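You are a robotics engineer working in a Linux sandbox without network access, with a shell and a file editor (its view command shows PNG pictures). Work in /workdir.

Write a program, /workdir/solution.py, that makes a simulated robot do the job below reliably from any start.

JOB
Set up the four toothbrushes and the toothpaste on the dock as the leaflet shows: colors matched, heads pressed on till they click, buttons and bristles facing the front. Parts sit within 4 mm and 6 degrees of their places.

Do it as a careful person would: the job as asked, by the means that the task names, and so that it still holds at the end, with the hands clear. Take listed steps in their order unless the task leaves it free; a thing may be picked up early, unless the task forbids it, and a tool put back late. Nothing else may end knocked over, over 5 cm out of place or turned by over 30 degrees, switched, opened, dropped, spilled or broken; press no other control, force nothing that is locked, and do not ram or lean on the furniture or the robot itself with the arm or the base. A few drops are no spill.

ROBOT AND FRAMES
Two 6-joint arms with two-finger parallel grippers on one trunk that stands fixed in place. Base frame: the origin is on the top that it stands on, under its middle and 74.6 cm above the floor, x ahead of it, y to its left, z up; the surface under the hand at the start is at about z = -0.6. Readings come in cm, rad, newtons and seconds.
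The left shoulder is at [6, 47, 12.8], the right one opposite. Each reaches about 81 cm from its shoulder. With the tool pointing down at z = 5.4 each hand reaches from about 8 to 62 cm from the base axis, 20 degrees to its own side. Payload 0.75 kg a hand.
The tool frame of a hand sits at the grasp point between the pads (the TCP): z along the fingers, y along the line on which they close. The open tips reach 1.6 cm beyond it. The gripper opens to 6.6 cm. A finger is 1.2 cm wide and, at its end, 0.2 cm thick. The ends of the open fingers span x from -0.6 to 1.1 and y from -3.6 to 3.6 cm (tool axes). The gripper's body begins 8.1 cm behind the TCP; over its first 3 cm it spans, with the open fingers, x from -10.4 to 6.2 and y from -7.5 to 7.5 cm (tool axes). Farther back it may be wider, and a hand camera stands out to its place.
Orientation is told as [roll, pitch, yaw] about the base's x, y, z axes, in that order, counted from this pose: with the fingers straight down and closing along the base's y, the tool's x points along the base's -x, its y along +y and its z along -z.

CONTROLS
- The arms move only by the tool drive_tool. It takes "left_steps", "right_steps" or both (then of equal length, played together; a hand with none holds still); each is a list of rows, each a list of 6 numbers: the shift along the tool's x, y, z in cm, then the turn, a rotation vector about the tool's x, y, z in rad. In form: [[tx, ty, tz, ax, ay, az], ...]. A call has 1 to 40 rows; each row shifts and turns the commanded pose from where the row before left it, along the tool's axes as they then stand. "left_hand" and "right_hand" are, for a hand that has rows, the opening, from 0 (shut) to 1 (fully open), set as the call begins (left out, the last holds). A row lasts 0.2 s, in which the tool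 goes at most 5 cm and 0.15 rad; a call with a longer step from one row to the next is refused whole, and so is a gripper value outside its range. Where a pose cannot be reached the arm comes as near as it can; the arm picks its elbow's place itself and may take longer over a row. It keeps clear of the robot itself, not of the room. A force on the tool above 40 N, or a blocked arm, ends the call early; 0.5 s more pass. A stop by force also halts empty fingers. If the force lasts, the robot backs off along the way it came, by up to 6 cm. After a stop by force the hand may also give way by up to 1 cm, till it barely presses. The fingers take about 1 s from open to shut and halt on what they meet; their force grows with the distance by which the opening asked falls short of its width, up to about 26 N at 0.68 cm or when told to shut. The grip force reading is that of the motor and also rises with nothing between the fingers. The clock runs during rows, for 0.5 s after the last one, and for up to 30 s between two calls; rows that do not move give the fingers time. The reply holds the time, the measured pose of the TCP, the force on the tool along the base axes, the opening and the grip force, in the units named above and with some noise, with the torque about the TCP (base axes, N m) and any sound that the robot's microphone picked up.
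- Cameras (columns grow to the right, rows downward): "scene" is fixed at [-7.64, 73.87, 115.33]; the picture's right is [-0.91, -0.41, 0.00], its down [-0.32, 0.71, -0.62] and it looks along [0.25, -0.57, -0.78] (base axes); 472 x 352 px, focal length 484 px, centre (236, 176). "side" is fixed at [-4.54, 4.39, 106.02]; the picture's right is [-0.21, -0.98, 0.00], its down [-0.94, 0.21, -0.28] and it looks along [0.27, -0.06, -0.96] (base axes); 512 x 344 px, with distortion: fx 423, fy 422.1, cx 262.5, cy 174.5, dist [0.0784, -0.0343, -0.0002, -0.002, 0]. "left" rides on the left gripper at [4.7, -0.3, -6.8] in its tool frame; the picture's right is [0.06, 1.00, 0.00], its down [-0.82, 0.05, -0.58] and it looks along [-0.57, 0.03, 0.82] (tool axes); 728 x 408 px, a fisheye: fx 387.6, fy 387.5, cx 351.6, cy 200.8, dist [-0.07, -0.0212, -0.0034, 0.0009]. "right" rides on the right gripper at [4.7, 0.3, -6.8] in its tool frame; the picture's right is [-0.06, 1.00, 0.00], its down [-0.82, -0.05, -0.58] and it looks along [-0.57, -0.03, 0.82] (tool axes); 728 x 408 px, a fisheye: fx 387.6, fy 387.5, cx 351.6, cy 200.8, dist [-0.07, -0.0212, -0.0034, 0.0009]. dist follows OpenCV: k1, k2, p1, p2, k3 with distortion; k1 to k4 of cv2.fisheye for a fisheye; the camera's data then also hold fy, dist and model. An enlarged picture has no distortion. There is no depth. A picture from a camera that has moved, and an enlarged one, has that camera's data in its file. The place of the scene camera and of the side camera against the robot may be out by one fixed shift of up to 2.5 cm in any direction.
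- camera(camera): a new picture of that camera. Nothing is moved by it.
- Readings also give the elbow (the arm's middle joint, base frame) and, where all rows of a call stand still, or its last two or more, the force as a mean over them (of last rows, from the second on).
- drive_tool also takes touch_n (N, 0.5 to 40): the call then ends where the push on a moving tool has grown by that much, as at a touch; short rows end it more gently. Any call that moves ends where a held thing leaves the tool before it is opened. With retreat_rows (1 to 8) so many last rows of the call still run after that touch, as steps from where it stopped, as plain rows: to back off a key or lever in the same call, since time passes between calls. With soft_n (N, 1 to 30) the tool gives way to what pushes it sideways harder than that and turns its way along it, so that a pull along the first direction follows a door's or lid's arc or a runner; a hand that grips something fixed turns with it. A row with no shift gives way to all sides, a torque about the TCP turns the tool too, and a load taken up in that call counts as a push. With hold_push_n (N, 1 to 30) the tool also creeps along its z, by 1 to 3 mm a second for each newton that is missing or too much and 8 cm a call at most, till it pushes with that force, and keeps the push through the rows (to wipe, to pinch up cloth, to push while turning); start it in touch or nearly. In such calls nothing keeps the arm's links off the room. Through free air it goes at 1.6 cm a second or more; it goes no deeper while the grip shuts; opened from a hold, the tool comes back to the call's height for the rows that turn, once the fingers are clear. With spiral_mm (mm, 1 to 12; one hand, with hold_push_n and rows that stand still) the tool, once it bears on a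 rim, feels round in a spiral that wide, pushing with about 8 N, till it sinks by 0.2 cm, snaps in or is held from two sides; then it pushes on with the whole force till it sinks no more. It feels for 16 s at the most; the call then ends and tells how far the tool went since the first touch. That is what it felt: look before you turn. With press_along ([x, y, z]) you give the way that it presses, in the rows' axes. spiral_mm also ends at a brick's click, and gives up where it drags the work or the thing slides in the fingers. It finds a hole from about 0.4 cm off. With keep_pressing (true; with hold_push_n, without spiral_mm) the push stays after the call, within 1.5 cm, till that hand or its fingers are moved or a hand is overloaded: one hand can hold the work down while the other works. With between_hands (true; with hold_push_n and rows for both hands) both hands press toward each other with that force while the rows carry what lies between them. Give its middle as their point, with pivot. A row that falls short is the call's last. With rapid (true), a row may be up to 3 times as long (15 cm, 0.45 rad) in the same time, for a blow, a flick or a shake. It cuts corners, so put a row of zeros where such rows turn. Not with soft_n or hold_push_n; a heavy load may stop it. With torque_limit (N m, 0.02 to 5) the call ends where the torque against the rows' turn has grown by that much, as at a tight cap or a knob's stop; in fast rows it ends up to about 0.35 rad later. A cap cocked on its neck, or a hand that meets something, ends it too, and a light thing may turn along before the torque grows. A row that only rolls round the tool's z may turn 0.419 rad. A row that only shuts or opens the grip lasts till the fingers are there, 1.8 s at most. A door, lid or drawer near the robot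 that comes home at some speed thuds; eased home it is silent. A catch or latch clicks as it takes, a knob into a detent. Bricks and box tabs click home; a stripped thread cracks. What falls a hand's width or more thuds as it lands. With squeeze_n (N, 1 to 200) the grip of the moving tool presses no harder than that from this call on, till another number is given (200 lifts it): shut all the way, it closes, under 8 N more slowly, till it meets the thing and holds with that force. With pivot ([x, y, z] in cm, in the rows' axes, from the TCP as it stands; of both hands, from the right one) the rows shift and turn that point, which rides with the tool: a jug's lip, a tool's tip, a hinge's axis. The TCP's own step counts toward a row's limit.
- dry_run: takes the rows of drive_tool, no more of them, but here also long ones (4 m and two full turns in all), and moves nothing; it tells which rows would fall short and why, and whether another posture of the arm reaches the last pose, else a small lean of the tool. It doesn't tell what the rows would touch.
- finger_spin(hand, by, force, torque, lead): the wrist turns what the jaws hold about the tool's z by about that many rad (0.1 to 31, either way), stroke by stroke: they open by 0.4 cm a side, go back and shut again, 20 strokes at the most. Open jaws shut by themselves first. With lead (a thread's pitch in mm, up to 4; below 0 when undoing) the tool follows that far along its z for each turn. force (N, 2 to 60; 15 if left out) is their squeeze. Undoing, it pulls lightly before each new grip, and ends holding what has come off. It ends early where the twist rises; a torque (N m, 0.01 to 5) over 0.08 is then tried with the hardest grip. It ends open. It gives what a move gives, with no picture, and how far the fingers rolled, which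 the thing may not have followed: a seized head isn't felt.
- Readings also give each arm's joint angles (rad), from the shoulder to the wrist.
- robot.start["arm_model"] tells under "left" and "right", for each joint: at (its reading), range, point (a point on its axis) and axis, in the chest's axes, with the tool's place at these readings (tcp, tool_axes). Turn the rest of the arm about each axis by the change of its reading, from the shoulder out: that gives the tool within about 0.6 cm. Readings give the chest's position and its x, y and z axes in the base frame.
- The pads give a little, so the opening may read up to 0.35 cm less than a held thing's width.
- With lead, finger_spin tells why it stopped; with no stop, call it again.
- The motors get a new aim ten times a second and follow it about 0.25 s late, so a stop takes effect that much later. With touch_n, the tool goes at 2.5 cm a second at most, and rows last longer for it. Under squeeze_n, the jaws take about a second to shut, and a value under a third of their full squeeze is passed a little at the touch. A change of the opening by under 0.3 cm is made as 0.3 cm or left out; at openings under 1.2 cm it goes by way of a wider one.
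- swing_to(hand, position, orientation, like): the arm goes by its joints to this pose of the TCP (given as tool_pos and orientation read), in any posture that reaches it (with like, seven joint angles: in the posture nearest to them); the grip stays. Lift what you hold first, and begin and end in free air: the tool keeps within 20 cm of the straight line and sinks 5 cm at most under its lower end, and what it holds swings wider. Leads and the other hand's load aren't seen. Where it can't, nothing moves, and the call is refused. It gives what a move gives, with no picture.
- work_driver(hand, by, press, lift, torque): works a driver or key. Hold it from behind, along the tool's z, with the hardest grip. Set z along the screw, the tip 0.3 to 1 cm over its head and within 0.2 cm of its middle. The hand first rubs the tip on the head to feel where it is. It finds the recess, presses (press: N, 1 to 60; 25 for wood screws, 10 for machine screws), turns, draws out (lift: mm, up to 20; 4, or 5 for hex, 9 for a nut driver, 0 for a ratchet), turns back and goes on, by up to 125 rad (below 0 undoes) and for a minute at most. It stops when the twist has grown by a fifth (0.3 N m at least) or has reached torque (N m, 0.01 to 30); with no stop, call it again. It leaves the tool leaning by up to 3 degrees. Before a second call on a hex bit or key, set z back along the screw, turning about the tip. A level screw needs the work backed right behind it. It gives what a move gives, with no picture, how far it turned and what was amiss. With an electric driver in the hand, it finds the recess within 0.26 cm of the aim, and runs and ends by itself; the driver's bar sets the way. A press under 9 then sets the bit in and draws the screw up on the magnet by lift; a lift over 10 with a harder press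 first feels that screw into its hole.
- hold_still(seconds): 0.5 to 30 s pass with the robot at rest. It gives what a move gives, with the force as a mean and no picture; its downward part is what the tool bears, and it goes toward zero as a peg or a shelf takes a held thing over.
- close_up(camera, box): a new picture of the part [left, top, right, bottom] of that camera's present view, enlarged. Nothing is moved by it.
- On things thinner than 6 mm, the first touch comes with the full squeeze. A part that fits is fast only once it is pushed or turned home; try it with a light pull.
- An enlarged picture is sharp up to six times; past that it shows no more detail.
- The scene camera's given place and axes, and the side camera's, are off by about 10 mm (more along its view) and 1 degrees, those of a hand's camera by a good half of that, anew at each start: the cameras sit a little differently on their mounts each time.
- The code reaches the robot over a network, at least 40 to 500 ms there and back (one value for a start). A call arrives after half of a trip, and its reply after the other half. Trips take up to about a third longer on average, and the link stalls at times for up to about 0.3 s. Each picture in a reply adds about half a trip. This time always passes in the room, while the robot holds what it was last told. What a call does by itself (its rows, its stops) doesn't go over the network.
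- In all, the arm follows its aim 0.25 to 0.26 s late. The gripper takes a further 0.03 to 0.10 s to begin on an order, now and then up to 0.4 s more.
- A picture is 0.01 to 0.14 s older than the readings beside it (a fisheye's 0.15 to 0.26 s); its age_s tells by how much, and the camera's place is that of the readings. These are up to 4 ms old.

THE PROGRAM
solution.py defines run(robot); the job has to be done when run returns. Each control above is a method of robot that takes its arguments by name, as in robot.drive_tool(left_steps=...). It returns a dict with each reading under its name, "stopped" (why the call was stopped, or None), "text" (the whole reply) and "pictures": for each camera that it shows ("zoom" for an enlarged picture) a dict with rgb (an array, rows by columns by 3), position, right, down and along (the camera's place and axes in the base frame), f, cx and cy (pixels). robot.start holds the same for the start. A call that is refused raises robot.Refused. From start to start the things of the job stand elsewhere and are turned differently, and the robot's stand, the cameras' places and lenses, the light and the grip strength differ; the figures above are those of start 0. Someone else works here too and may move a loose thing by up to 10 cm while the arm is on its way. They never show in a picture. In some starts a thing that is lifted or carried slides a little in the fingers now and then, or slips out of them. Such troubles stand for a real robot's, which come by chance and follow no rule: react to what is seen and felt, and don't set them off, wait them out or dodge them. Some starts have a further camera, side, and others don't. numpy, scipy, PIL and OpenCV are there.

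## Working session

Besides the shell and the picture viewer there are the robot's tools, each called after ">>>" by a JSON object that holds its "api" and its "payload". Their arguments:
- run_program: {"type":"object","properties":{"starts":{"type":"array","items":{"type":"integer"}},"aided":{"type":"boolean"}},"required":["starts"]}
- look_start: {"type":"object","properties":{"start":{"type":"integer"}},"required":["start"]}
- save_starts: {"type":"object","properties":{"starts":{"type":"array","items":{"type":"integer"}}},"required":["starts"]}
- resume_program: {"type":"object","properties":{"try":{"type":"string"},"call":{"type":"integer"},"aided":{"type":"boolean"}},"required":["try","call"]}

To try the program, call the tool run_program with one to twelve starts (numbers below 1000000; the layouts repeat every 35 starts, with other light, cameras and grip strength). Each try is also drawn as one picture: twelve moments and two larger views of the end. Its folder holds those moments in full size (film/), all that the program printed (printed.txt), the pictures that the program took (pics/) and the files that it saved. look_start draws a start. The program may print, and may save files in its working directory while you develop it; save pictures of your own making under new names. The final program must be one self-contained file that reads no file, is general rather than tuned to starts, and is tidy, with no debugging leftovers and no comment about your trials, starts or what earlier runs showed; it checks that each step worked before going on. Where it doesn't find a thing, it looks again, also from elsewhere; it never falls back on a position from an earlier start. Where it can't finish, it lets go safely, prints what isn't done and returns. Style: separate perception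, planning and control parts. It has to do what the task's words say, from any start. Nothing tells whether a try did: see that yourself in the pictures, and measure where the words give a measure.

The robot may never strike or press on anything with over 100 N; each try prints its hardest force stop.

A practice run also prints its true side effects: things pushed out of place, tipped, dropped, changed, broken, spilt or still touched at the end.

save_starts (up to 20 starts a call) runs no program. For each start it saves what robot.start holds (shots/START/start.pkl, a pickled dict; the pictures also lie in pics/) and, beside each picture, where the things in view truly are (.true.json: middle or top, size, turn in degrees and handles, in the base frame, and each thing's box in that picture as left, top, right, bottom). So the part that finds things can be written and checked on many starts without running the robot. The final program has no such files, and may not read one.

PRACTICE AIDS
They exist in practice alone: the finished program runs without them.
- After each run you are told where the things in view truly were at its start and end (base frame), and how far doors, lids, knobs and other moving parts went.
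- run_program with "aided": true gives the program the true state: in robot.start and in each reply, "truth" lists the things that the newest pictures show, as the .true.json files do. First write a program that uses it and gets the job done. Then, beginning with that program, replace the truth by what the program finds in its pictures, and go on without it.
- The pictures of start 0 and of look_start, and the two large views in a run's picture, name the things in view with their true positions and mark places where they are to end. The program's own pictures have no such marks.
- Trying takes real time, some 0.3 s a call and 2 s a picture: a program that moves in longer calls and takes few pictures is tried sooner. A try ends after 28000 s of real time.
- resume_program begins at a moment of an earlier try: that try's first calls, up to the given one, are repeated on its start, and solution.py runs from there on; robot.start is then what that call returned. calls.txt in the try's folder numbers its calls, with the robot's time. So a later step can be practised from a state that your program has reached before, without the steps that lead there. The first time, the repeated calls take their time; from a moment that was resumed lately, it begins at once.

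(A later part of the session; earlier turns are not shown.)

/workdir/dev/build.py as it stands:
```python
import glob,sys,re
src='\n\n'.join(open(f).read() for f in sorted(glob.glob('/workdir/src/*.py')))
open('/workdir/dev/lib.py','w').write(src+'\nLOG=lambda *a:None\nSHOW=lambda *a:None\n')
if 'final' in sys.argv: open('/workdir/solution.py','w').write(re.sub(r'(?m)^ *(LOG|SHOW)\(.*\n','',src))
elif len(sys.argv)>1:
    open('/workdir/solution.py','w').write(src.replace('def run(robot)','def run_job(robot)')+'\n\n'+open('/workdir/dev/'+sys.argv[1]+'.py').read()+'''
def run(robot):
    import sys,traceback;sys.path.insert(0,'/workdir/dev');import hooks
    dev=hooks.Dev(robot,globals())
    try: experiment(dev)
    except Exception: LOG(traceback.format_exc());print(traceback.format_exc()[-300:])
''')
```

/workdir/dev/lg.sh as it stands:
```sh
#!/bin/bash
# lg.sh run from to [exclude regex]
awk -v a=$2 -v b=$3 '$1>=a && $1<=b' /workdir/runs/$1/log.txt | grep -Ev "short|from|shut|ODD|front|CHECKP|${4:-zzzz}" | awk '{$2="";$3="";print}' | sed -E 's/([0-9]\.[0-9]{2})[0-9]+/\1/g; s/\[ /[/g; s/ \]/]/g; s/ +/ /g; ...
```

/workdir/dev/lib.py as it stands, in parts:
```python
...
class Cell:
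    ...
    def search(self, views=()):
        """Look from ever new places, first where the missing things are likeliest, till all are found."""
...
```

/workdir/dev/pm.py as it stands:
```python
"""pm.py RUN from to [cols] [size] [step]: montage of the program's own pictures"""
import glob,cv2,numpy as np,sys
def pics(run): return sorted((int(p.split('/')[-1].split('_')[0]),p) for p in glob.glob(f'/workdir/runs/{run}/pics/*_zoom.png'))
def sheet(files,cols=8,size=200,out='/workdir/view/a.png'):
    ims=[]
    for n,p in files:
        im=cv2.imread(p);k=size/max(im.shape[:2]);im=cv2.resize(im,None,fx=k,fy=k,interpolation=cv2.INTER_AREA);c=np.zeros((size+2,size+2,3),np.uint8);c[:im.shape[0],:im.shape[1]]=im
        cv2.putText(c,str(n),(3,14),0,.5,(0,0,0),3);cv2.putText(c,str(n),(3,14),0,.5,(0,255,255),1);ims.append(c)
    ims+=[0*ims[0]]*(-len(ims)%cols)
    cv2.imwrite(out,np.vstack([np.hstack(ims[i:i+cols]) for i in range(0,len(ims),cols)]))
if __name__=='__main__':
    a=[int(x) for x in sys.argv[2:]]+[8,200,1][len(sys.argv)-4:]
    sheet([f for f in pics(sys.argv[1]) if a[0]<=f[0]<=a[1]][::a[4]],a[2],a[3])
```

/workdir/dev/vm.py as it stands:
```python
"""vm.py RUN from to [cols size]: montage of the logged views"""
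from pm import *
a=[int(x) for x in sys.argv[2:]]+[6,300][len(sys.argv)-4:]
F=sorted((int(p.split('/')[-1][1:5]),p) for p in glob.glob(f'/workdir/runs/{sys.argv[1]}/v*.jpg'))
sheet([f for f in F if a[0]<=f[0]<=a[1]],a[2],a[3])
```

```bash
cd /workdir && python3 dev/build.py && bash dev/lg.sh 052_start124 535 640 short | cut -c1-170 | awk 'NR<26 || /PUT|PICK|SETB|DONE/' | uniq -f1 | head -60; cd dev; python3 vm.py 052_start124 544 562 5 380
```

```text
535 press 23 [.20 -.12 -1.50 -.00 .00 .00] [1.0, .1, 16.9] .94 snap
539 refit pink handle .79 .18 [-.20 .03 .07] tilt .2 | T [-.13 -.19 -.01] tilt 0 dyaw 1.0
539 refit pink head .92 1.0 [.06 -.00 .18] tilt 1.8 | T [-.16 -.15 -.09] tilt 1 dyaw -.5
541 refit pink handle .82 .42 [-.04 .01 .1] tilt .0 | T [-.26 -.17 -.04] tilt 0 dyaw 1.0
541 fine -.44 | T [-.26 -.17 -.04] tilt 0 dyaw 1.4
543 refit pink head .90 1.0 [.05 .02 .07] tilt 1.6 | T [-.2 -.16 -.17] tilt 1 dyaw -.5
543 fine -1.0 | T [-.2 -.16 -.17] tilt 1 dyaw .5
543 skew -.09 handle -1.46 True True True z .16
543 DONE pink head [-.02 -.05 .16 -.02 .01 -.00] None
546 refit clear cover .85 .65 [.01 .10 -.12] tilt .4 | T [.07 -.17 -.25] tilt 0
547 refit green head .91 1.0 [-.06 -.21 .13] tilt 92.6
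548 refit green head .89 1.0 [-.00 -.00 .02] tilt 92.5
548 PICK green head 1.05 right 1 pitch 67.51 [27.77 -9.83 2.03] [.96 .27 2.04 .34 .49 -.58]
551 refit green head .94 .94 [-.03 .07 .10] tilt 93.5
552 at [.03 -.01 -.00 -.00 .00 -.00] [-5.8, -8.4, 2.8]
555 hold .0 .0 .81 [-. -. -. -. . .]
556 hold .0 .0 .81 [-. . -. -. -. .]
556 SETBACK the green head does not sit well in the fingers
556 PUT green head True .0 hold 4.12 flipped 20.20 [.56 .39 1.64 1.44 1.09 1.25]
558 hold .0 .0 .81 [. -. -. . . .]
559 hold .0 .0 .81 [-. -. -. -. . -.]
559 SETBACK the green head does not sit well in the fingers
559 PUT green head True .0 hold 4.12 flipped 20.20 [.56 .39 1.64 1.44 1.09 1.25]
561 hold .0 .0 .81 [. -. . . -. .]
562 SETBACK the green head does not sit well in the fingers
562 PUT green head False 117.47 hold 4.12 flipped 20.20 [1.30 .64 1.40 -.32 .81 .91]
574 PICK green head .85 right 1 pitch 67.21 [24.66 5.93 2.03] [1.30 .65 1.37 -.31 .84 .92]
582 SETBACK the green head does not sit well in the fingers
582 PUT green head True .0 hold 4.02 flipped 20.47 [.55 .39 1.64 1.43 1.10 1.25]
585 SETBACK the green head does not sit well in the fingers
585 PUT green head True .0 hold 4.02 flipped 20.47 [.55 .39 1.64 1.43 1.10 1.25]
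588 SETBACK the green head does not sit well in the fingers
588 PUT green head False 116.22 hold 4.02 flipped 20.47 [1.31 .64 1.39 -.34 .82 .94]
601 PICK green head .85 right 1 pitch 67.43 [24.76 5.78 2.03] [1.30 .65 1.37 -.31 .85 .92]
609 SETBACK the green head does not sit well in the fingers
609 PUT green head True .0 hold 4.17 flipped 19.94 [.56 .40 1.63 1.44 1.10 1.24]
612 SETBACK the green head does not sit well in the fingers
612 PUT green head True .0 hold 4.17 flipped 19.94 [.56 .40 1.63 1.44 1.10 1.24]
615 SETBACK the green head does not sit well in the fingers
615 PUT green head False 116.06 hold 4.17 flipped 19.94 [1.31 .64 1.39 -.33 .83 .94]
627 PICK green head 1.64 right 1 pitch 59.66 [25.19 6.29 2.03] [1.29 .60 1.51 -.42 .61 .86]
634 PUT green head True .0 hold 3.45 flipped 28.17 [.59 .37 1.60 1.26 1.03 1.36]
```

View /workdir/view/a.png

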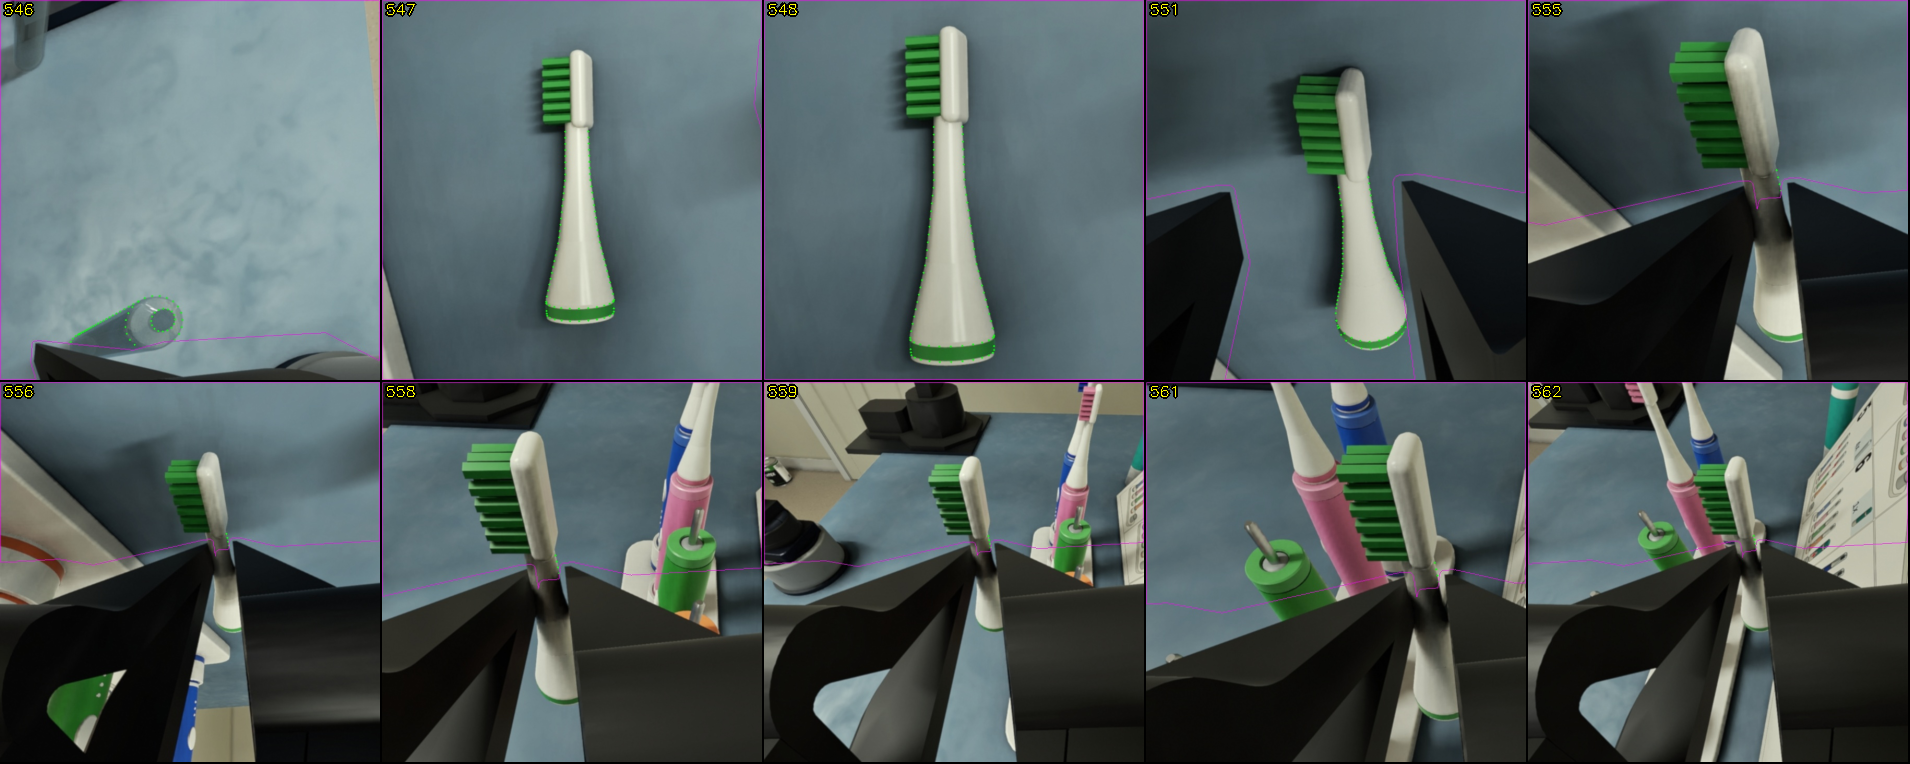

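```bash
cd /workdir && sed -n 1,27p src/55_grasps.py; sed -n 50,162p src/55_grasps.py
```

```text
BACK_OFF = np.array([2.6, 0, -6.5])


def tool_poses(heights, pitches, flips):
    """Poses of the tool in the frame of a part that it holds."""
    return shift(on_axis(heights)) @ turn(1, (90 + pitches) * DEG) @ turn(2, np.pi * flips) @ shift(-PINCH)


class Handling:
    """How a kind of part is handled.

    A hold is (height on the part, pitch of the fingers toward its foot in degrees, cost), with the camera on the
    side of the foot or, if `flipped`, of the top.  Just to get the part out of a tight spot, it may be taken with
    any pitch at the heights `waists`.  The fingers come with `opening` and meet the part at about `width`.
    `rise` is how far the part slides onto its seat; it is lined up at the first height of `gate` and is past the
    narrowest place at the second.  Then it is brought to the heights `halts`, and let go at the last."""

    def __init__(self, holds, flipped, waists, opening, width, rise, gate, halts=(0,), squeeze=200):
        self.heights, pitches, self.costs = np.array(holds + flipped, float).T
        flips = np.arange(len(pitches)) >= len(holds)
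        self.grasps, self.usual = tool_poses(self.heights, pitches, flips), ~flips & (pitches > 10)
        heights, pitches, flips = np.reshape(np.meshgrid(waists, np.linspace(-60, 80, 8), [0, 1]), (3, -1))
        self.makeshifts, self.makeshift_costs = tool_poses(heights, pitches, flips), 2 + (pitches / 80) ** 2
        self.opening, self.width, self.squeeze = opening, width, squeeze
        self.rise, self.gate, self.halts = rise, gate, halts


    if usable.any():
        q = q[usable].reshape(-1, 6)
        free = space.clearances(q)[1] + 0.15
        free[:, :len(space.balls)] /= np.clip(0.37 - 0.12 * space.balls[:, 2], 0.2, 1)  # the fingertips need least room
        leeway, slack = free.min(1), np.minimum(q - JOINT_LOW, JOINT_HIGH - q).min(1)
        cost = np.where((leeway > 0.25) & (slack > 0.02), 0.5 / np.maximum(leeway, 0.25) ** 2 + 0.05 / slack, np.inf)
        result[usable] = cost.reshape(-1, 4).max(1)
    return result


def misgivings(part, tools):
    """Costs of tool poses for each arm that keep a failed way of taking a part from being tried again and again."""
    tips = apply(tools, TIPS[None])
    return (RANDOM.uniform(0, 0.05 + 0.5 * min(part.setbacks, 4), tools.shape[:-2] + (len(SIDES),))
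            + sum(3 * np.exp(-norm(tips - place) / 0.6) for place in part.fumbles))


class Route:
    """The cheapest ways to bring a part to its goal: directly, or by standing it down to take it anew.

    `stations` are the poses where it may stand, the goal first; at each it may have any of the TURNS."""

    STOPOVER, DETOUR = 3.0, 10.0

    def __init__(self, shape, spaces, stations):
        self.shape, self.handling, self.spaces = shape, HANDLING[shape], spaces
        self.poses = stations[:, None] @ TURNS
        tools = self.poses[:, :, None] @ self.handling.grasps
        effort = np.stack([efforts(space, tools, self.handling.rise + 2.5) for space in spaces.values()], -1)
        count = len(TURNS)
        # By station, turn of the part, turn of the grasp on the part, hold and arm.
        effort = effort[:, (np.arange(count)[:, None] + np.arange(count)) % count] + self.handling.costs[:, None] / 2
        left_to_turn = np.abs(wrap(np.arange(count) * 2 * np.pi / count)) * (shape in FRONTS)
        self.from_station = np.full(self.poses.shape[:2], np.inf)
        self.from_station[0] = 1.5 * (left_to_turn > 0) + 0.8 * left_to_turn
        for _ in range(3):
            self.from_hand = (effort + self.from_station[..., None, None, None]).min((0, 1))
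            self.from_station[1:] = self.STOPOVER + (effort[1:] + self.from_hand).min((2, 3, 4))

    def grasps(self, pose, ground, anyhow=False):
        """Tool poses for the part in a pose, and the route's cost by each with each arm.

        `ground` tells what is beneath points.  With `anyhow`, makeshift holds and a slanting hand count too."""
        handling, lies = self.handling, tilt_of(pose) > 1
        holds, onward = handling.grasps, np.minimum(self.from_hand, self.DETOUR) + handling.costs[:, None] / 2
        if anyhow:
            holds = np.vstack([holds, handling.makeshifts])
            onward = np.hstack([onward, 0 * onward[:, :1] + self.DETOUR + handling.makeshift_costs[:, None]])
        roll = wrap(np.arctan2(pose[2, 1], pose[2, 0]) * len(TURNS)) / len(TURNS) * lies
        # The closing fingers line up a part that lies a little askew between them.
        skews = np.array([0, -10, 10, -20, 20] if lies else [0])[:, None, None] * DEG
        tools = pose @ turn(2, roll) @ TURNS[:, None] @ holds
        pinches = shift(apply(tools, PINCH[None])[..., 0, :])
        tools = pinches @ turn(2, skews) @ inverse(pinches) @ tools
        ends = [hull[:4] for opening in (0, handling.opening + 0.2) for hull in finger_hulls(opening)[:2]]
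        tips = apply(tools, np.vstack(ends))
        depth = (ground(tips.reshape(-1, 3)).reshape(tips.shape) - tips)[..., 2].max(-1)
        hull = apply(pose, self.shape.hull)
        afloat = np.clip((hull - ground(hull))[:, 2].min(), 0, 0.3)  # the ground is truly higher by that much
        lift, slant = np.maximum(depth + afloat + 0.18, 0), tools[..., 2, 1]
        tools[..., :3, 3] += lift[..., None] * (UPWARD - LEVEL * slant[..., None] * tools[..., :3, 1])
        usable = (np.abs(slant) < (0.36 if anyhow or not lies else 0.06)) & (lift < 1.1)
        cost = np.full(usable.shape + (len(self.spaces),), np.inf)
        cost[usable] = np.stack([efforts(space, tools[usable], 3.5) for space in self.spaces.values()], -1)
        risk = 25 * skews ** 2 + 50 * lies * slant ** 2 + 15 * np.maximum(lift - 0.6, 0) ** 2
        return tools, cost + onward + risk[..., None]

    def pick(self, part, ground, anyhow):
        """The cost, the arm and the tool pose of the best grasp."""
        tools, cost = self.grasps(part.pose, ground, anyhow)
        best = cheapest(cost + misgivings(part, tools))
        return cost[best], list(self.spaces)[best[3]], tools[best[:3]]

    def place(self, side, in_hand, stances, ground, aside):
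        """Whether the best place for the part that an arm holds is its goal, and the part's pose there.

        A part that cannot be stood up from this grasp is laid down in one of the `stances`, but handier."""
        space = self.spaces[side]
        cost = self.from_station + efforts(space, self.poses @ inverse(in_hand), self.handling.rise + 2.5)
        seen_end_on = abs(unit(PINCH - space.kinematics.mount[:3, 3]) @ in_hand[:3, 2]) > 0.91
        if aside or seen_end_on:
            cost[0] = np.inf
        if cost.min() < self.DETOUR + self.STOPOVER:
            best = cheapest(cost)
            return best[0] == 0, self.poses[best]
        for stance in stances:
            poses = self.poses[1:, ::4] @ stance
            cost = efforts(space, up(0.2) @ poses @ inverse(in_hand), 2)
            usable = np.isfinite(cost)
            if usable.any():
                cost[usable] += [min(self.grasps(pose, ground)[1].min(), 99) for pose in poses[usable]]
                return False, poses[cheapest(cost)]
        raise Setback('there is no place to put the load')


def turn_wanted(part):
    """The turn that brings a seated part's front ahead or, if that has not been found, into sight."""
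    return -yaw_of(part.offset) if part.front_known or abs(yaw_of(part.offset)) > 0.5 else 1.0


def strain_for(head):
    """How to shift a head while turning it, so that its handle stays behind.

    A loose head is eased up its shaft.  One that sits deep, or has dragged the handle round before,
    is leaned along the dock till the handle binds in its socket."""
    if head.offset[2, 3] > 1.2 and abs(yaw_of(head.support.offset)) < 6 * DEG:
        return up(0.12)
    socket = head.support.goal @ up(1.4)
    return up(-0.3) @ socket @ turn(1, 4 * DEG) @ inverse(socket)


def plan_twist(spaces, part, angle, height_cost=0.0):
    """The arm and tool pose with which to turn a standing part by an angle, and how much of it this grasp can do."""
```

```bash
cd /workdir && cat > /tmp/st3.py <<'E'
import re,glob,collections,numpy as np
T=collections.defaultdict(list)
for f in sorted(glob.glob('runs/0[45]*/log.txt')):
    cur=None
    for l in open(f):
        m=re.search(r'PUT \w+ (\w+) (True|False) \S+ hold (\S+) (flipped)? ?(\S+)',l)
        if re.search('PUT|PICK|TWIST|SHAKE',l): cur=None
        if m and m[4]:
            cur=dict(set=None,shown=[],f=f[5:-8]+':'+l.split()[0]);T[m[1],m[2],round(float(m[3])*1.25)/1.25,round(float(m[5])/12)*12].append(cur)
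        elif cur is not None:
            w=l.split()
            if len(w)>5 and w[3]=='hold': cur['shown'].append(float(w[5]))
            if 'SETBACK' in l and not cur['set']: cur['set']=l.split('SETBACK')[1].strip()[-28:]
for k,v in sorted(T.items()): print(k,len(v),'shown',np.round([min(c['shown'],default=-1) for c in v],2)[:10],collections.Counter(c['set'] for c in v if c['set']).most_common())
E
python3 /tmp/st3.py
```

```text
('cover', 'False', 1.6, -60) 1 shown [0.75] []
('cover', 'False', 5.6, 72) 1 shown [0.78] []
('cover', 'False', 5.6, 84) 2 shown [0.74 0.7 ] []
('cover', 'False', 6.4, 60) 1 shown [0.78] []
('cover', 'False', 6.4, 72) 1 shown [0.78] []
('cover', 'False', 6.4, 84) 2 shown [0.75 0.8 ] []
('cover', 'False', 7.2, 84) 2 shown [0.77 0.76] []
('cover', 'True', 1.6, -24) 1 shown [0.42] []
('cover', 'True', 4.0, 12) 7 shown [0.81 0.8  0.8  0.77 0.51 0.82 0.77] [(' clear cover did not go home', 2)]
('cover', 'True', 4.0, 84) 1 shown [0.6] []
('handle', 'False', 3.2, -48) 1 shown [0.46] []
('handle', 'False', 3.2, -24) 3 shown [-1.   -1.    0.43] [('no clear path', 2)]
('head', 'False', 1.6, -36) 1 shown [0.6] []
('head', 'False', 1.6, -12) 1 shown [0.53] []
('head', 'False', 1.6, 48) 3 shown [0.48 0.53 0.49] [('pose is now the measured one', 2)]
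('head', 'False', 4.0, -48) 1 shown [0.19] []
('head', 'False', 4.0, 24) 3 shown [0. 0. 0.] []
('head', 'True', 2.4, 12) 1 shown [0.49] []
('head', 'True', 2.4, 24) 13 shown [0.57 0.52 0.47 0.48 0.55 0.57 0.48 0.46 0.52 0.47] [('ead has swung in the fingers', 2)]
('head', 'True', 3.2, -12) 1 shown [0.38] []
('head', 'True', 3.2, 12) 26 shown [0.26 0.3  0.37 0.35 0.38 0.35 0.35 0.31 0.33 0.32] [('the blue head does not go on', 1)]
('head', 'True', 3.2, 24) 9 shown [0.36 0.28 0.31 0.29 0.33 0.33 0.38 0.3  0.2 ] []
('head', 'True', 4.0, 12) 1 shown [0.25] []
('head', 'True', 4.0, 24) 25 shown [0.33 0.24 0.24 0.2  0.3  0.24 0.21 0.2  0.24 0.21] [(' not sit well in the fingers', 6), ('lue head is not where it was', 1)]
('ring', 'True', 0.8, 84) 3 shown [0.66 0.64 0.67] []
```

```bash
cd /workdir && grep -n "fumbles" src/*.py | cut -c1-200; bash dev/lg.sh 052_start48 925 985 "short|refit|seat|over" | cut -c1-170 | head -50; cat src/50_paths.py | sed -n '/^class Space/,/^def vantages/p'
```

```text
src/15_models.py:149:        self.fumbles = []    # where the fingertips were when taking it failed
src/55_grasps.py:64:            + sum(3 * np.exp(-norm(tips - place) / 0.6) for place in part.fumbles))
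src/90_job.py:34:            part.fumbles.append(apply(tool, TIPS[None]))
927 fine .59 | T [-.04 -.25 -.03] tilt 0 dyaw -1.9
927 INSPECT green handle True [-.03 .07 -.03 -.00 -.00 .01]
929 fine 1.01 | T [-.07 -.16 -.15] tilt 0 dyaw -1.3
929 INSPECT orange handle True [.06 -.06 .09 -.00 -.00 -.00]
941 INSPECT teal toothpaste True [.02 .06 .15 -.00 -.00 1.91]
942 SETBACK no clear path
944 fine -.21 | T [-.02 -. -.17] tilt 0 dyaw 2.2
944 TWIST blue handle left 4.11 4.11 lean .0 False z .07 pitch 25.16 [-.92 .03 2.62 -1.56 1.08 2.57]
948 at [.07 -.00 -.11 .00 .00 -.00] [-2.5, 6.3, 3.4]
950 turned [-.04 .02 .00 .00 -. -.00]
956 fine 4.06 | T [-.07 -.23 -.] tilt 0 dyaw -1.9
956 TWIST blue handle left -3.95 -3.95 lean .0 False z -.08 pitch 24.78 [-.91 .05 2.61 -1.53 1.10 2.59]
960 at [.08 -.01 -.08 .00 .00 -.00] [-1.2, 5.0, 1.6]
962 turned [.03 .07 .02 -.00 .00 .00]
966 SETBACK no clear path
968 fine -3.83 | T [-.05 -.06 -.22] tilt 0 dyaw 1.7
968 SETBACK no posture serves
969 fine .07 | T [-.05 -.08 -.24] tilt 0 dyaw 1.7
969 TWIST blue handle left 3.56 3.56 lean .0 False z .14 pitch 24.83 [-.92 .03 2.62 -1.57 1.08 2.58]
973 at [-.10 -.05 -.04 .00 .00 -.00] [-3.0, 6.2, 2.9]
975 turned [.02 .02 .01 .00 -. -.00]
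983 fine .44 | T [-.1 -.1 -.19] tilt 0 dyaw .7
983 DONE blue handle [.02 .03 .09 -. .00 .00] None
984 fine .14 | T [-.1 -.1 -.17] tilt 0 dyaw .6
984 INSPECT blue handle True [.04 .06 .08 .00 -. .00]
class Space:
    """The room that one arm has among the solids, its hand and load being covered by the given balls."""

    FAR = 3.0
    JOINT_REACH = np.array([45, 45, 35, 25, 25, 22])

    def __init__(self, kinematics, solids, balls, floor):
        self.kinematics, self.balls, self.floor = kinematics, balls, floor
        self.solids = [(shape, inverse(pose)) for shape, pose in solids]

    def clearances(self, q):
        """Middles of the balls that cover the arm, and the free distance round each, for joint angles (n x 6)."""
        elbow, wrist, tool = self.kinematics.links(q)
        shoulder, elbow, wrist = self.kinematics.base[:3, 3], elbow[:, None, :3, 3], wrist[:, None, :3, 3]
        shares = np.array([[0], [0.18], [0.36], [0.54], [0.72]])
        links = np.hstack([elbow + shares[:-1] * (shoulder - elbow), elbow + shares[1:] * (wrist - elbow)])
        hand = apply(tool, self.balls[:, :3])
        middles, radii = np.hstack([hand, links]), np.r_[self.balls[:, 3], np.full(links.shape[1], 3.5)]
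        free = np.hstack([hand[..., 2] - self.floor, links[..., 2]])
        for shape, back in self.solids:
            free = np.minimum(free, shape.distance(middles @ back[:3, :3].T + back[:3, 3], self.FAR + 4))
        squares = (hand * hand).sum(2)[:, :, None] + (links * links).sum(2)[:, None] - 2 * hand @ links.swapaxes(1, 2)
        from_links = np.sqrt(np.abs(squares.min(2))) - 3.5 + 9 * (self.balls[:, 2] < -13)
        as_read = inverse(self.kinematics.base) @ self.kinematics.tool(q - self.kinematics.offsets)
        from_foot = GUARDED.distance(apply(as_read, self.balls[:, :3]), self.FAR + 5) - 1.15
        free[:, :len(self.balls)] = np.min([free[:, :len(self.balls)], from_links, from_foot], 0)
        return middles, np.minimum(free - radii, self.FAR)

    def room(self, q):
        """The least free distance for each row of joint angles; -1 where they are out of range."""
        result = np.full(len(q), -1.0)
        usable = in_range(q)
        if usable.any():
            result[usable] = self.clearances(q[usable])[1].min(1)
        return result

    def length(self, first, last):
        return norm((last - first) * self.JOINT_REACH)

    def waypoints(self, q, count):
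        """Random postures near q that are lifted or drawn back from it."""
        tool = self.kinematics.tool(q)
        size = RANDOM.uniform(2, 22, (count, 1))
        away = RANDOM.normal(UPWARD, 0.1 + count / 150, (count, 3)) - RANDOM.uniform(0, 0.9, (count, 1)) * tool[:3, 2]
        tucked = q + size / 22 * (np.r_[q[0], -0.5, 1.2, q[3:]] - q + RANDOM.normal(0, 0.2, (count, 6)))
        return np.vstack([self.kinematics.angles(shift(size * unit(away)) @ tool), tucked])

    def path(self, start, goal):
        """Joint angles, from start to goal, between which the arm can go straight and keep clear."""
        end_middles, end_free = self.clearances(np.array([start, goal]))

        def clear(q):
            middles, free = self.clearances(q)
            needed = end_free[:, None] - give + 0.06 * margin * (norm(middles - end_middles[:, None]) - 0.5)
            return (free >= np.minimum(needed.min(0), margin)).all(1)

        # Each round tries more waypoints, with less margin in the open and more give where the ends are cramped.
        for count, margin, give in ((8, 2.8, 0.1), (20, 2.4, 0.1), (40, 1.6, 0.1), (60, 0.9, 0.15), (60, 0.9, 0.9)):
            nodes = np.vstack([self.waypoints(q, count) for q in (start, goal, (start + goal) / 2)])
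            nodes = nodes[in_range(nodes)]
            nodes = np.vstack([start, goal, nodes[clear(nodes)]])
            lengths = self.length(nodes[:, None], nodes) + 6
            checked, tolls = np.zeros(lengths.shape, bool), np.zeros(len(nodes))
            for _ in range(40 + 4 * count):
                before = dijkstra(lengths + tolls, indices=1, return_predecessors=True)[1]
                if before[0] < 0:
                    break
                route = [0]
                while route[-1] != 1:
                    route.append(before[route[-1]])
                for a, b in zip(route, route[1:]):
                    if not checked[a, b] and not clear(np.linspace(nodes[a], nodes[b], int(lengths[a, b]))).all():
                        lengths[a, b] = lengths[b, a] = np.inf
                        tolls[[a, b]] += count / 3
                        break
                    checked[a, b] = True
                else:
                    return nodes[route]
        raise Setback('no clear path')


def in_range(q):
    """Whether the joints are within their ranges, with the wrist well ahead of the arm's own axis."""
    shoulder, elbow = q[..., 1], q[..., 2]
    reach = UPPER_ARM[0] * np.cos(shoulder) + UPPER_ARM[2] * np.sin(shoulder) + FOREARM * np.sin(shoulder + elbow)
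    return ((q > JOINT_LOW) & (q < JOINT_HIGH)).all(-1) & (reach > 7)


def cone(side, low, high):
    """A function that tells by what angle directions miss those from `low` to `high` degrees off one side."""
    def amiss(ways):
        off = np.arccos(np.clip(ways @ unit(side), -1, 1))
        return np.abs(off - np.clip(off, low * DEG, high * DEG))

    return amiss


def front_zone(part, tried):
    """A function like `cone` for the directions that show well how a part is turned, but for those `tried`."""
    def amiss(ways):
        off = off_front(part.shape, part.pose, ways)
        return np.maximum(off + 15 * DEG, 0) + 0.35 * ((off > -2 * DEG) + sum(ways @ way > 0.99 for way in tried))

    return amiss


def vantages(space, targets, distances, elevations):
```

```bash
cd /workdir && grep -n "blue head\|pink head" runs/052_start123/log.txt | grep -v refit | cut -d: -f2- | cut -c1-150 | head -40
```

```text
  84  119.1    18   confirm blue head 0.884 1.0 [-0.102  0.275 -0.033] | T [ 0.55 -0.33 -0.38] tilt 94
  85  119.1    19   confirm pink head 0.792 1.0 [ 0.065  1.339 -0.529] | T [ 0.58 -1.55  0.71] tilt 100
 148  255.4    34 FOUND blue head [ 27.9 -21.8   2. ] 94 | T [ 0.55 -0.33 -0.38] tilt 94
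 148  255.4    34 FOUND pink head [ 26.4 -33.7   0.5] 101 | T [ 0.58 -1.55  0.71] tilt 100
 319  568.7    48   confirm pink head 0.875 1.0 [-0.046 -0.128  0.489] | T [ 0.66 -0.09 -0.29] tilt 100
 580 1008.2    73 PICK blue head 3.664 right 1 pitch 57.455 [ 28.023 -22.335   2.828] [ 1.036  0.423  1.821 -0.336  1.401  2.614]
 587 1021.9    73 PUT blue head True -60.0 hold 3.339 flipped 27.63 [1.13  0.829 0.811 1.059 1.214 1.636]
 611 1060.3    75 TWIST blue head left 56.568 56.568 lean 0.0 False z 1.621 pitch 76.032 [-1.173 -0.278  1.996 -0.054  1.195  0.158]
 633 1100.0    77 TWIST blue head left 57.296 57.296 lean 0.0 False z 1.455 pitch 59.985 [-0.876 -0.183  1.978 -0.548  1.364  1.671]
 646 1128.0    77 TWIST blue head left -56.135 -56.135 lean 0.0 False z 1.568 pitch 72.388 [-1.315 -0.295  2.024  0.19   1.187 -0.614]
 669 1176.4    79 TWIST blue head left 0.473 0.473 lean 0.0 False z 1.369 pitch 73.726 [-1.154 -0.302  2.031 -0.087  1.149  0.247]
 687 1208.0    80 TWIST blue head left -1.164 -1.164 lean 0.0 True z 1.483 pitch 73.635 [-1.048 -0.241  1.97  -0.26   1.271  1.065]
 710 1248.4    81 CHECKPOINT blue head
 710 1248.4    81 DONE blue head [ 0.083 -0.213  0.084 -0.009  0.016 -0.017] None
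 786 1376.9    88 PICK pink head 3.781 right 1 pitch 70.37 [ 26.655 -35.157   2.861] [ 0.626 -0.28   2.694 -0.315  0.436  0.566]
 793 1387.2    88 PUT pink head True -80.0 hold 3.084 flipped 11.051 [1.057 0.728 1.202 1.585 0.93  1.195]
 817 1425.2    90 TWIST pink head left 85.645 85.645 lean 0.0 False z 1.579 pitch 74.78 [-0.903  0.031  1.667 -0.237  1.597  2.143]
 831 1461.5    91 TWIST pink head left 0.099 0.099 lean 0.0 True z 1.49 pitch 74.702 [-0.948 -0.194  1.92  -0.167  1.206  0.628]
 852 1499.0    92 CHECKPOINT pink head
 852 1499.0    92 DONE pink head [-0.007 -0.051  0.064  0.001  0.011 -0.012] None
```

```bash
cd /workdir && bash dev/lg.sh 052_start123 604 690 "short|seat|over|press" | cut -c1-150 | head -70; grep " front " runs/052_start123/log.txt | awk '$1>615 && $1<650'; cd dev; python3 vm.py 052_start123 618 646 6 320
```

```text
604 refit blue handle .81 .11 [-.15 -.07 -.03] tilt .3 | T [.05 -.27 -.07] tilt 0 dyaw -.9
604 refit blue head .91 1.0 [-.10 .00 -.12] tilt .5 | T [.09 -.43 -.05] tilt 2 dyaw 3.1
606 refit blue handle .92 .38 [-.01 -.03 -.06] tilt .4 | T [-.04 -.26 -.03] tilt 0 dyaw -.9
606 fine -.43 | T [-.04 -.26 -.03] tilt 0 dyaw -.5
608 refit blue head .94 .80 [.11 .03 .03] tilt 1.5 | T [-.1 -.43 -.08] tilt 2 dyaw 3.1
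611 refit blue head .89 1.0 [-.07 -.17 .04] tilt 1.2 | T [-.01 -.26 -.12] tilt 2 dyaw 3.1
611 fine -7.0 | T [-.01 -.26 -.12] tilt 2 dyaw .1
611 skew -56.56 handle -.56 True True True z 1.62
611 TWIST blue head left 56.56 56.56 lean .0 False z 1.62 pitch 76.03 [-1.17 -.27 1.99 -.05 1.19 .15]
613 refit blue head .93 1.0 [.01 .05 -.05] tilt .7 | T [-.01 -.35 -.07] tilt 2 dyaw .1
614 at [-.02 .03 -.01 .00 .00 .00] [.4, -.8, 5.5]
616 turned [-.03 .08 .22 .00 .00 -.]
619 refit blue handle .80 .17 [.06 -.28 .06] tilt .9 | T [-.27 -.01 -.1] tilt 0 dyaw -.5
619 refit blue head .88 1.0 [.01 -.05 -.13] tilt 2.1 | T [-.03 -.24 -.17] tilt 2 dyaw -.5
622 refit blue handle .92 .30 [-.12 .04 .04] tilt .2 | T [.05 -.27 -.08] tilt 0 dyaw -.5
622 fine -.51 | T [.05 -.27 -.08] tilt 0 dyaw .0
625 refit blue head .84 1.0 [-.02 -.01 -.09] tilt 2.4 | T [-.09 -.18 -.07] tilt 2 dyaw -.5
627 refit blue head .81 1.0 [.00 .00 -.01] tilt 2.6 | T [-.11 -.19 -.05] tilt 2 dyaw -.5
629 refit blue head .77 1.0 [.00 .02 -.01] tilt .5 | T [.05 -.14 -.04] tilt 2 dyaw -.5
631 refit blue head .84 1.0 [-.01 -.04 -.05] tilt 6.1 | T [.1 -.48 .04] tilt 2 dyaw -20.5
633 refit blue head .81 1.0 [. .02 .02] tilt .1 | T [.05 -.11 -.01] tilt 2 dyaw -20.5
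633 skew 20.55 handle -1.07 False False True z 1.45
633 TWIST blue head left 57.29 57.29 lean .0 False z 1.45 pitch 59.98 [-.87 -.18 1.97 -.54 1.36 1.67]
635 refit blue head .81 1.0 [-.06 -.03 .03] tilt .2 | T [.11 -.09 -.04] tilt 2 dyaw -20.5
636 at [-.02 .00 -.02 .00 -.00 -.00] [1.2, .5, 4.8]
638 turned [.04 -.01 .15 .00 -.00 .00]
641 refit blue handle .79 .11 [-.01 -.16 -.05] tilt .6 | T [.02 -.07 -.03] tilt 0 dyaw .0
641 refit blue head .86 1.0 [.07 .09 -.09] tilt 2.1 | T [-.03 .03 -.09] tilt 4 dyaw -21.1
644 refit blue handle .92 .47 [-.01 -.02 .] tilt .1 | T [.06 -.27 -.08] tilt 0 dyaw .0
644 fine .47 | T [.06 -.27 -.08] tilt 0 dyaw -.4
646 refit blue head .93 1.0 [.09 .13 .02] tilt 2.9 | T [-.08 -.15 -.11] tilt 4 dyaw -21.1
646 fine -11.5 | T [-.08 -.15 -.11] tilt 4 dyaw .4
646 skew 56.13 handle -.60 True True True z 1.56
646 TWIST blue head left -56.13 -56.13 lean .0 False z 1.56 pitch 72.38 [-1.31 -.29 2.02 .19 1.18 -.61]
649 refit blue head .86 1.0 [-.06 -.15 -.05] tilt .7 | T [-.18 . -.06] tilt 4 dyaw .4
650 at [.06 .01 -.02 -. . -.00] [-1.4, 1.5, 4.0]
652 turned [.00 -.03 .24 -.00 .00 .00]
655 refit blue handle .87 .10 [.00 -.15 -.01] tilt .4 | T [.05 -.07 -.07] tilt 0 dyaw -.4
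655 refit blue head .89 1.0 [-.01 -.02 -.18] tilt .6 | T [-.01 .04 -.12] tilt 3 dyaw .5
658 refit blue handle .94 .58 [.04 .01 .01] tilt .1 | T [.03 -.29 -.09] tilt 0 dyaw -.4
658 fine .56 | T [.03 -.29 -.09] tilt 0 dyaw -1.0
661 refit blue head .71 1.0 [.02 .02 -.03] tilt 1.1 | T [-.05 -.01 -.08] tilt 3 dyaw .5
663 refit blue head .69 1.0 [-.01 -.00 -.01] tilt .8 | T [-.04 .03 -.07] tilt 3 dyaw .5
665 refit blue head .91 1.0 [-.01 .00 -.07] tilt .3 | T [-. .07 .01] tilt 3 dyaw .5
667 refit blue head .77 1.0 [.03 -.03 .01] tilt 3.0 | T [-.08 -.1 -.] tilt 3 dyaw .5
669 refit blue head .77 1.0 [-.04 -.04 -.07] tilt 1.4 | T [-.01 .05 .07] tilt 3 dyaw .5
669 skew -.47 handle -.04 False True True z 1.36
669 TWIST blue head left .47 .47 lean .0 False z 1.36 pitch 73.72 [-1.15 -.30 2.03 -.08 1.14 .24]
671 refit blue head .88 1.0 [-.01 -. .10] tilt 1.4 | T [-.04 .09 -.03] tilt 3 dyaw .5
672 at [.00 .00 .00 -.00 -.00 -.00] [-.3, 1.5, 1.5]
674 turned [-.00 .03 .10 -. -.00 .00]
677 refit blue handle .89 .13 [-.05 -.18 .08] tilt .8 | T [.01 -.02 -.18] tilt 0 dyaw -1.0
677 refit blue head .93 1.0 [-.04 .06 -.06] tilt .3 | T [-.08 -.07 -.08] tilt 2 dyaw .9
680 refit blue handle .92 .63 [.02 .01 .02] tilt .4 | T [.02 -.28 -.11] tilt 0 dyaw -1.0
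680 fine -.32 | T [.02 -.28 -.11] tilt 0 dyaw -.7
683 refit blue head .76 1.0 [.03 -.01 -.11] tilt 1.5 | T [-.12 -.13 .04] tilt 2 dyaw .9
685 refit blue head .86 1.0 [-.02 .04 .03] tilt .2 | T [-.08 -.07 .01] tilt 2 dyaw .9
687 refit blue head .65 1.0 [.02 .00 .06] tilt 1.4 | T [-.15 -.16 -.06] tilt 2 dyaw .9
687 fine .75 | T [-.15 -.16 -.06] tilt 2 dyaw .2
687 skew 1.16 handle -.36 True True True z 1.48
687 TWIST blue head left -1.16 -1.16 lean .0 True z 1.48 pitch 73.63 [-1.04 -.24 1.97 -.26 1.27 1.06]
689 refit blue head .88 1.0 [-.04 -.02 .03] tilt 1.5 | T [. -.11 -.1] tilt 2 dyaw .2
690 at [.00 -.09 -.04 .00 -.00 -.00] [.4, .4, 5.8]
 622 1083.0    75   front 0 0 1.275 1.275
 625 1091.7    76   front 0 0 -0.034 -0.034
 627 1093.5    76   front 1 0 -0.533 -0.533
 629 1095.5    76   front 2 2 -0.721 -0.954
 631 1097.4    76   front 3 0 -1.59 -1.59
 633 1100.0    76   front 4 0 -1.287 -1.287
 644 1125.6    77   front 0 0 1.667 1.667
 646 1128.0    77   front 0 35 1.84 1.754
```

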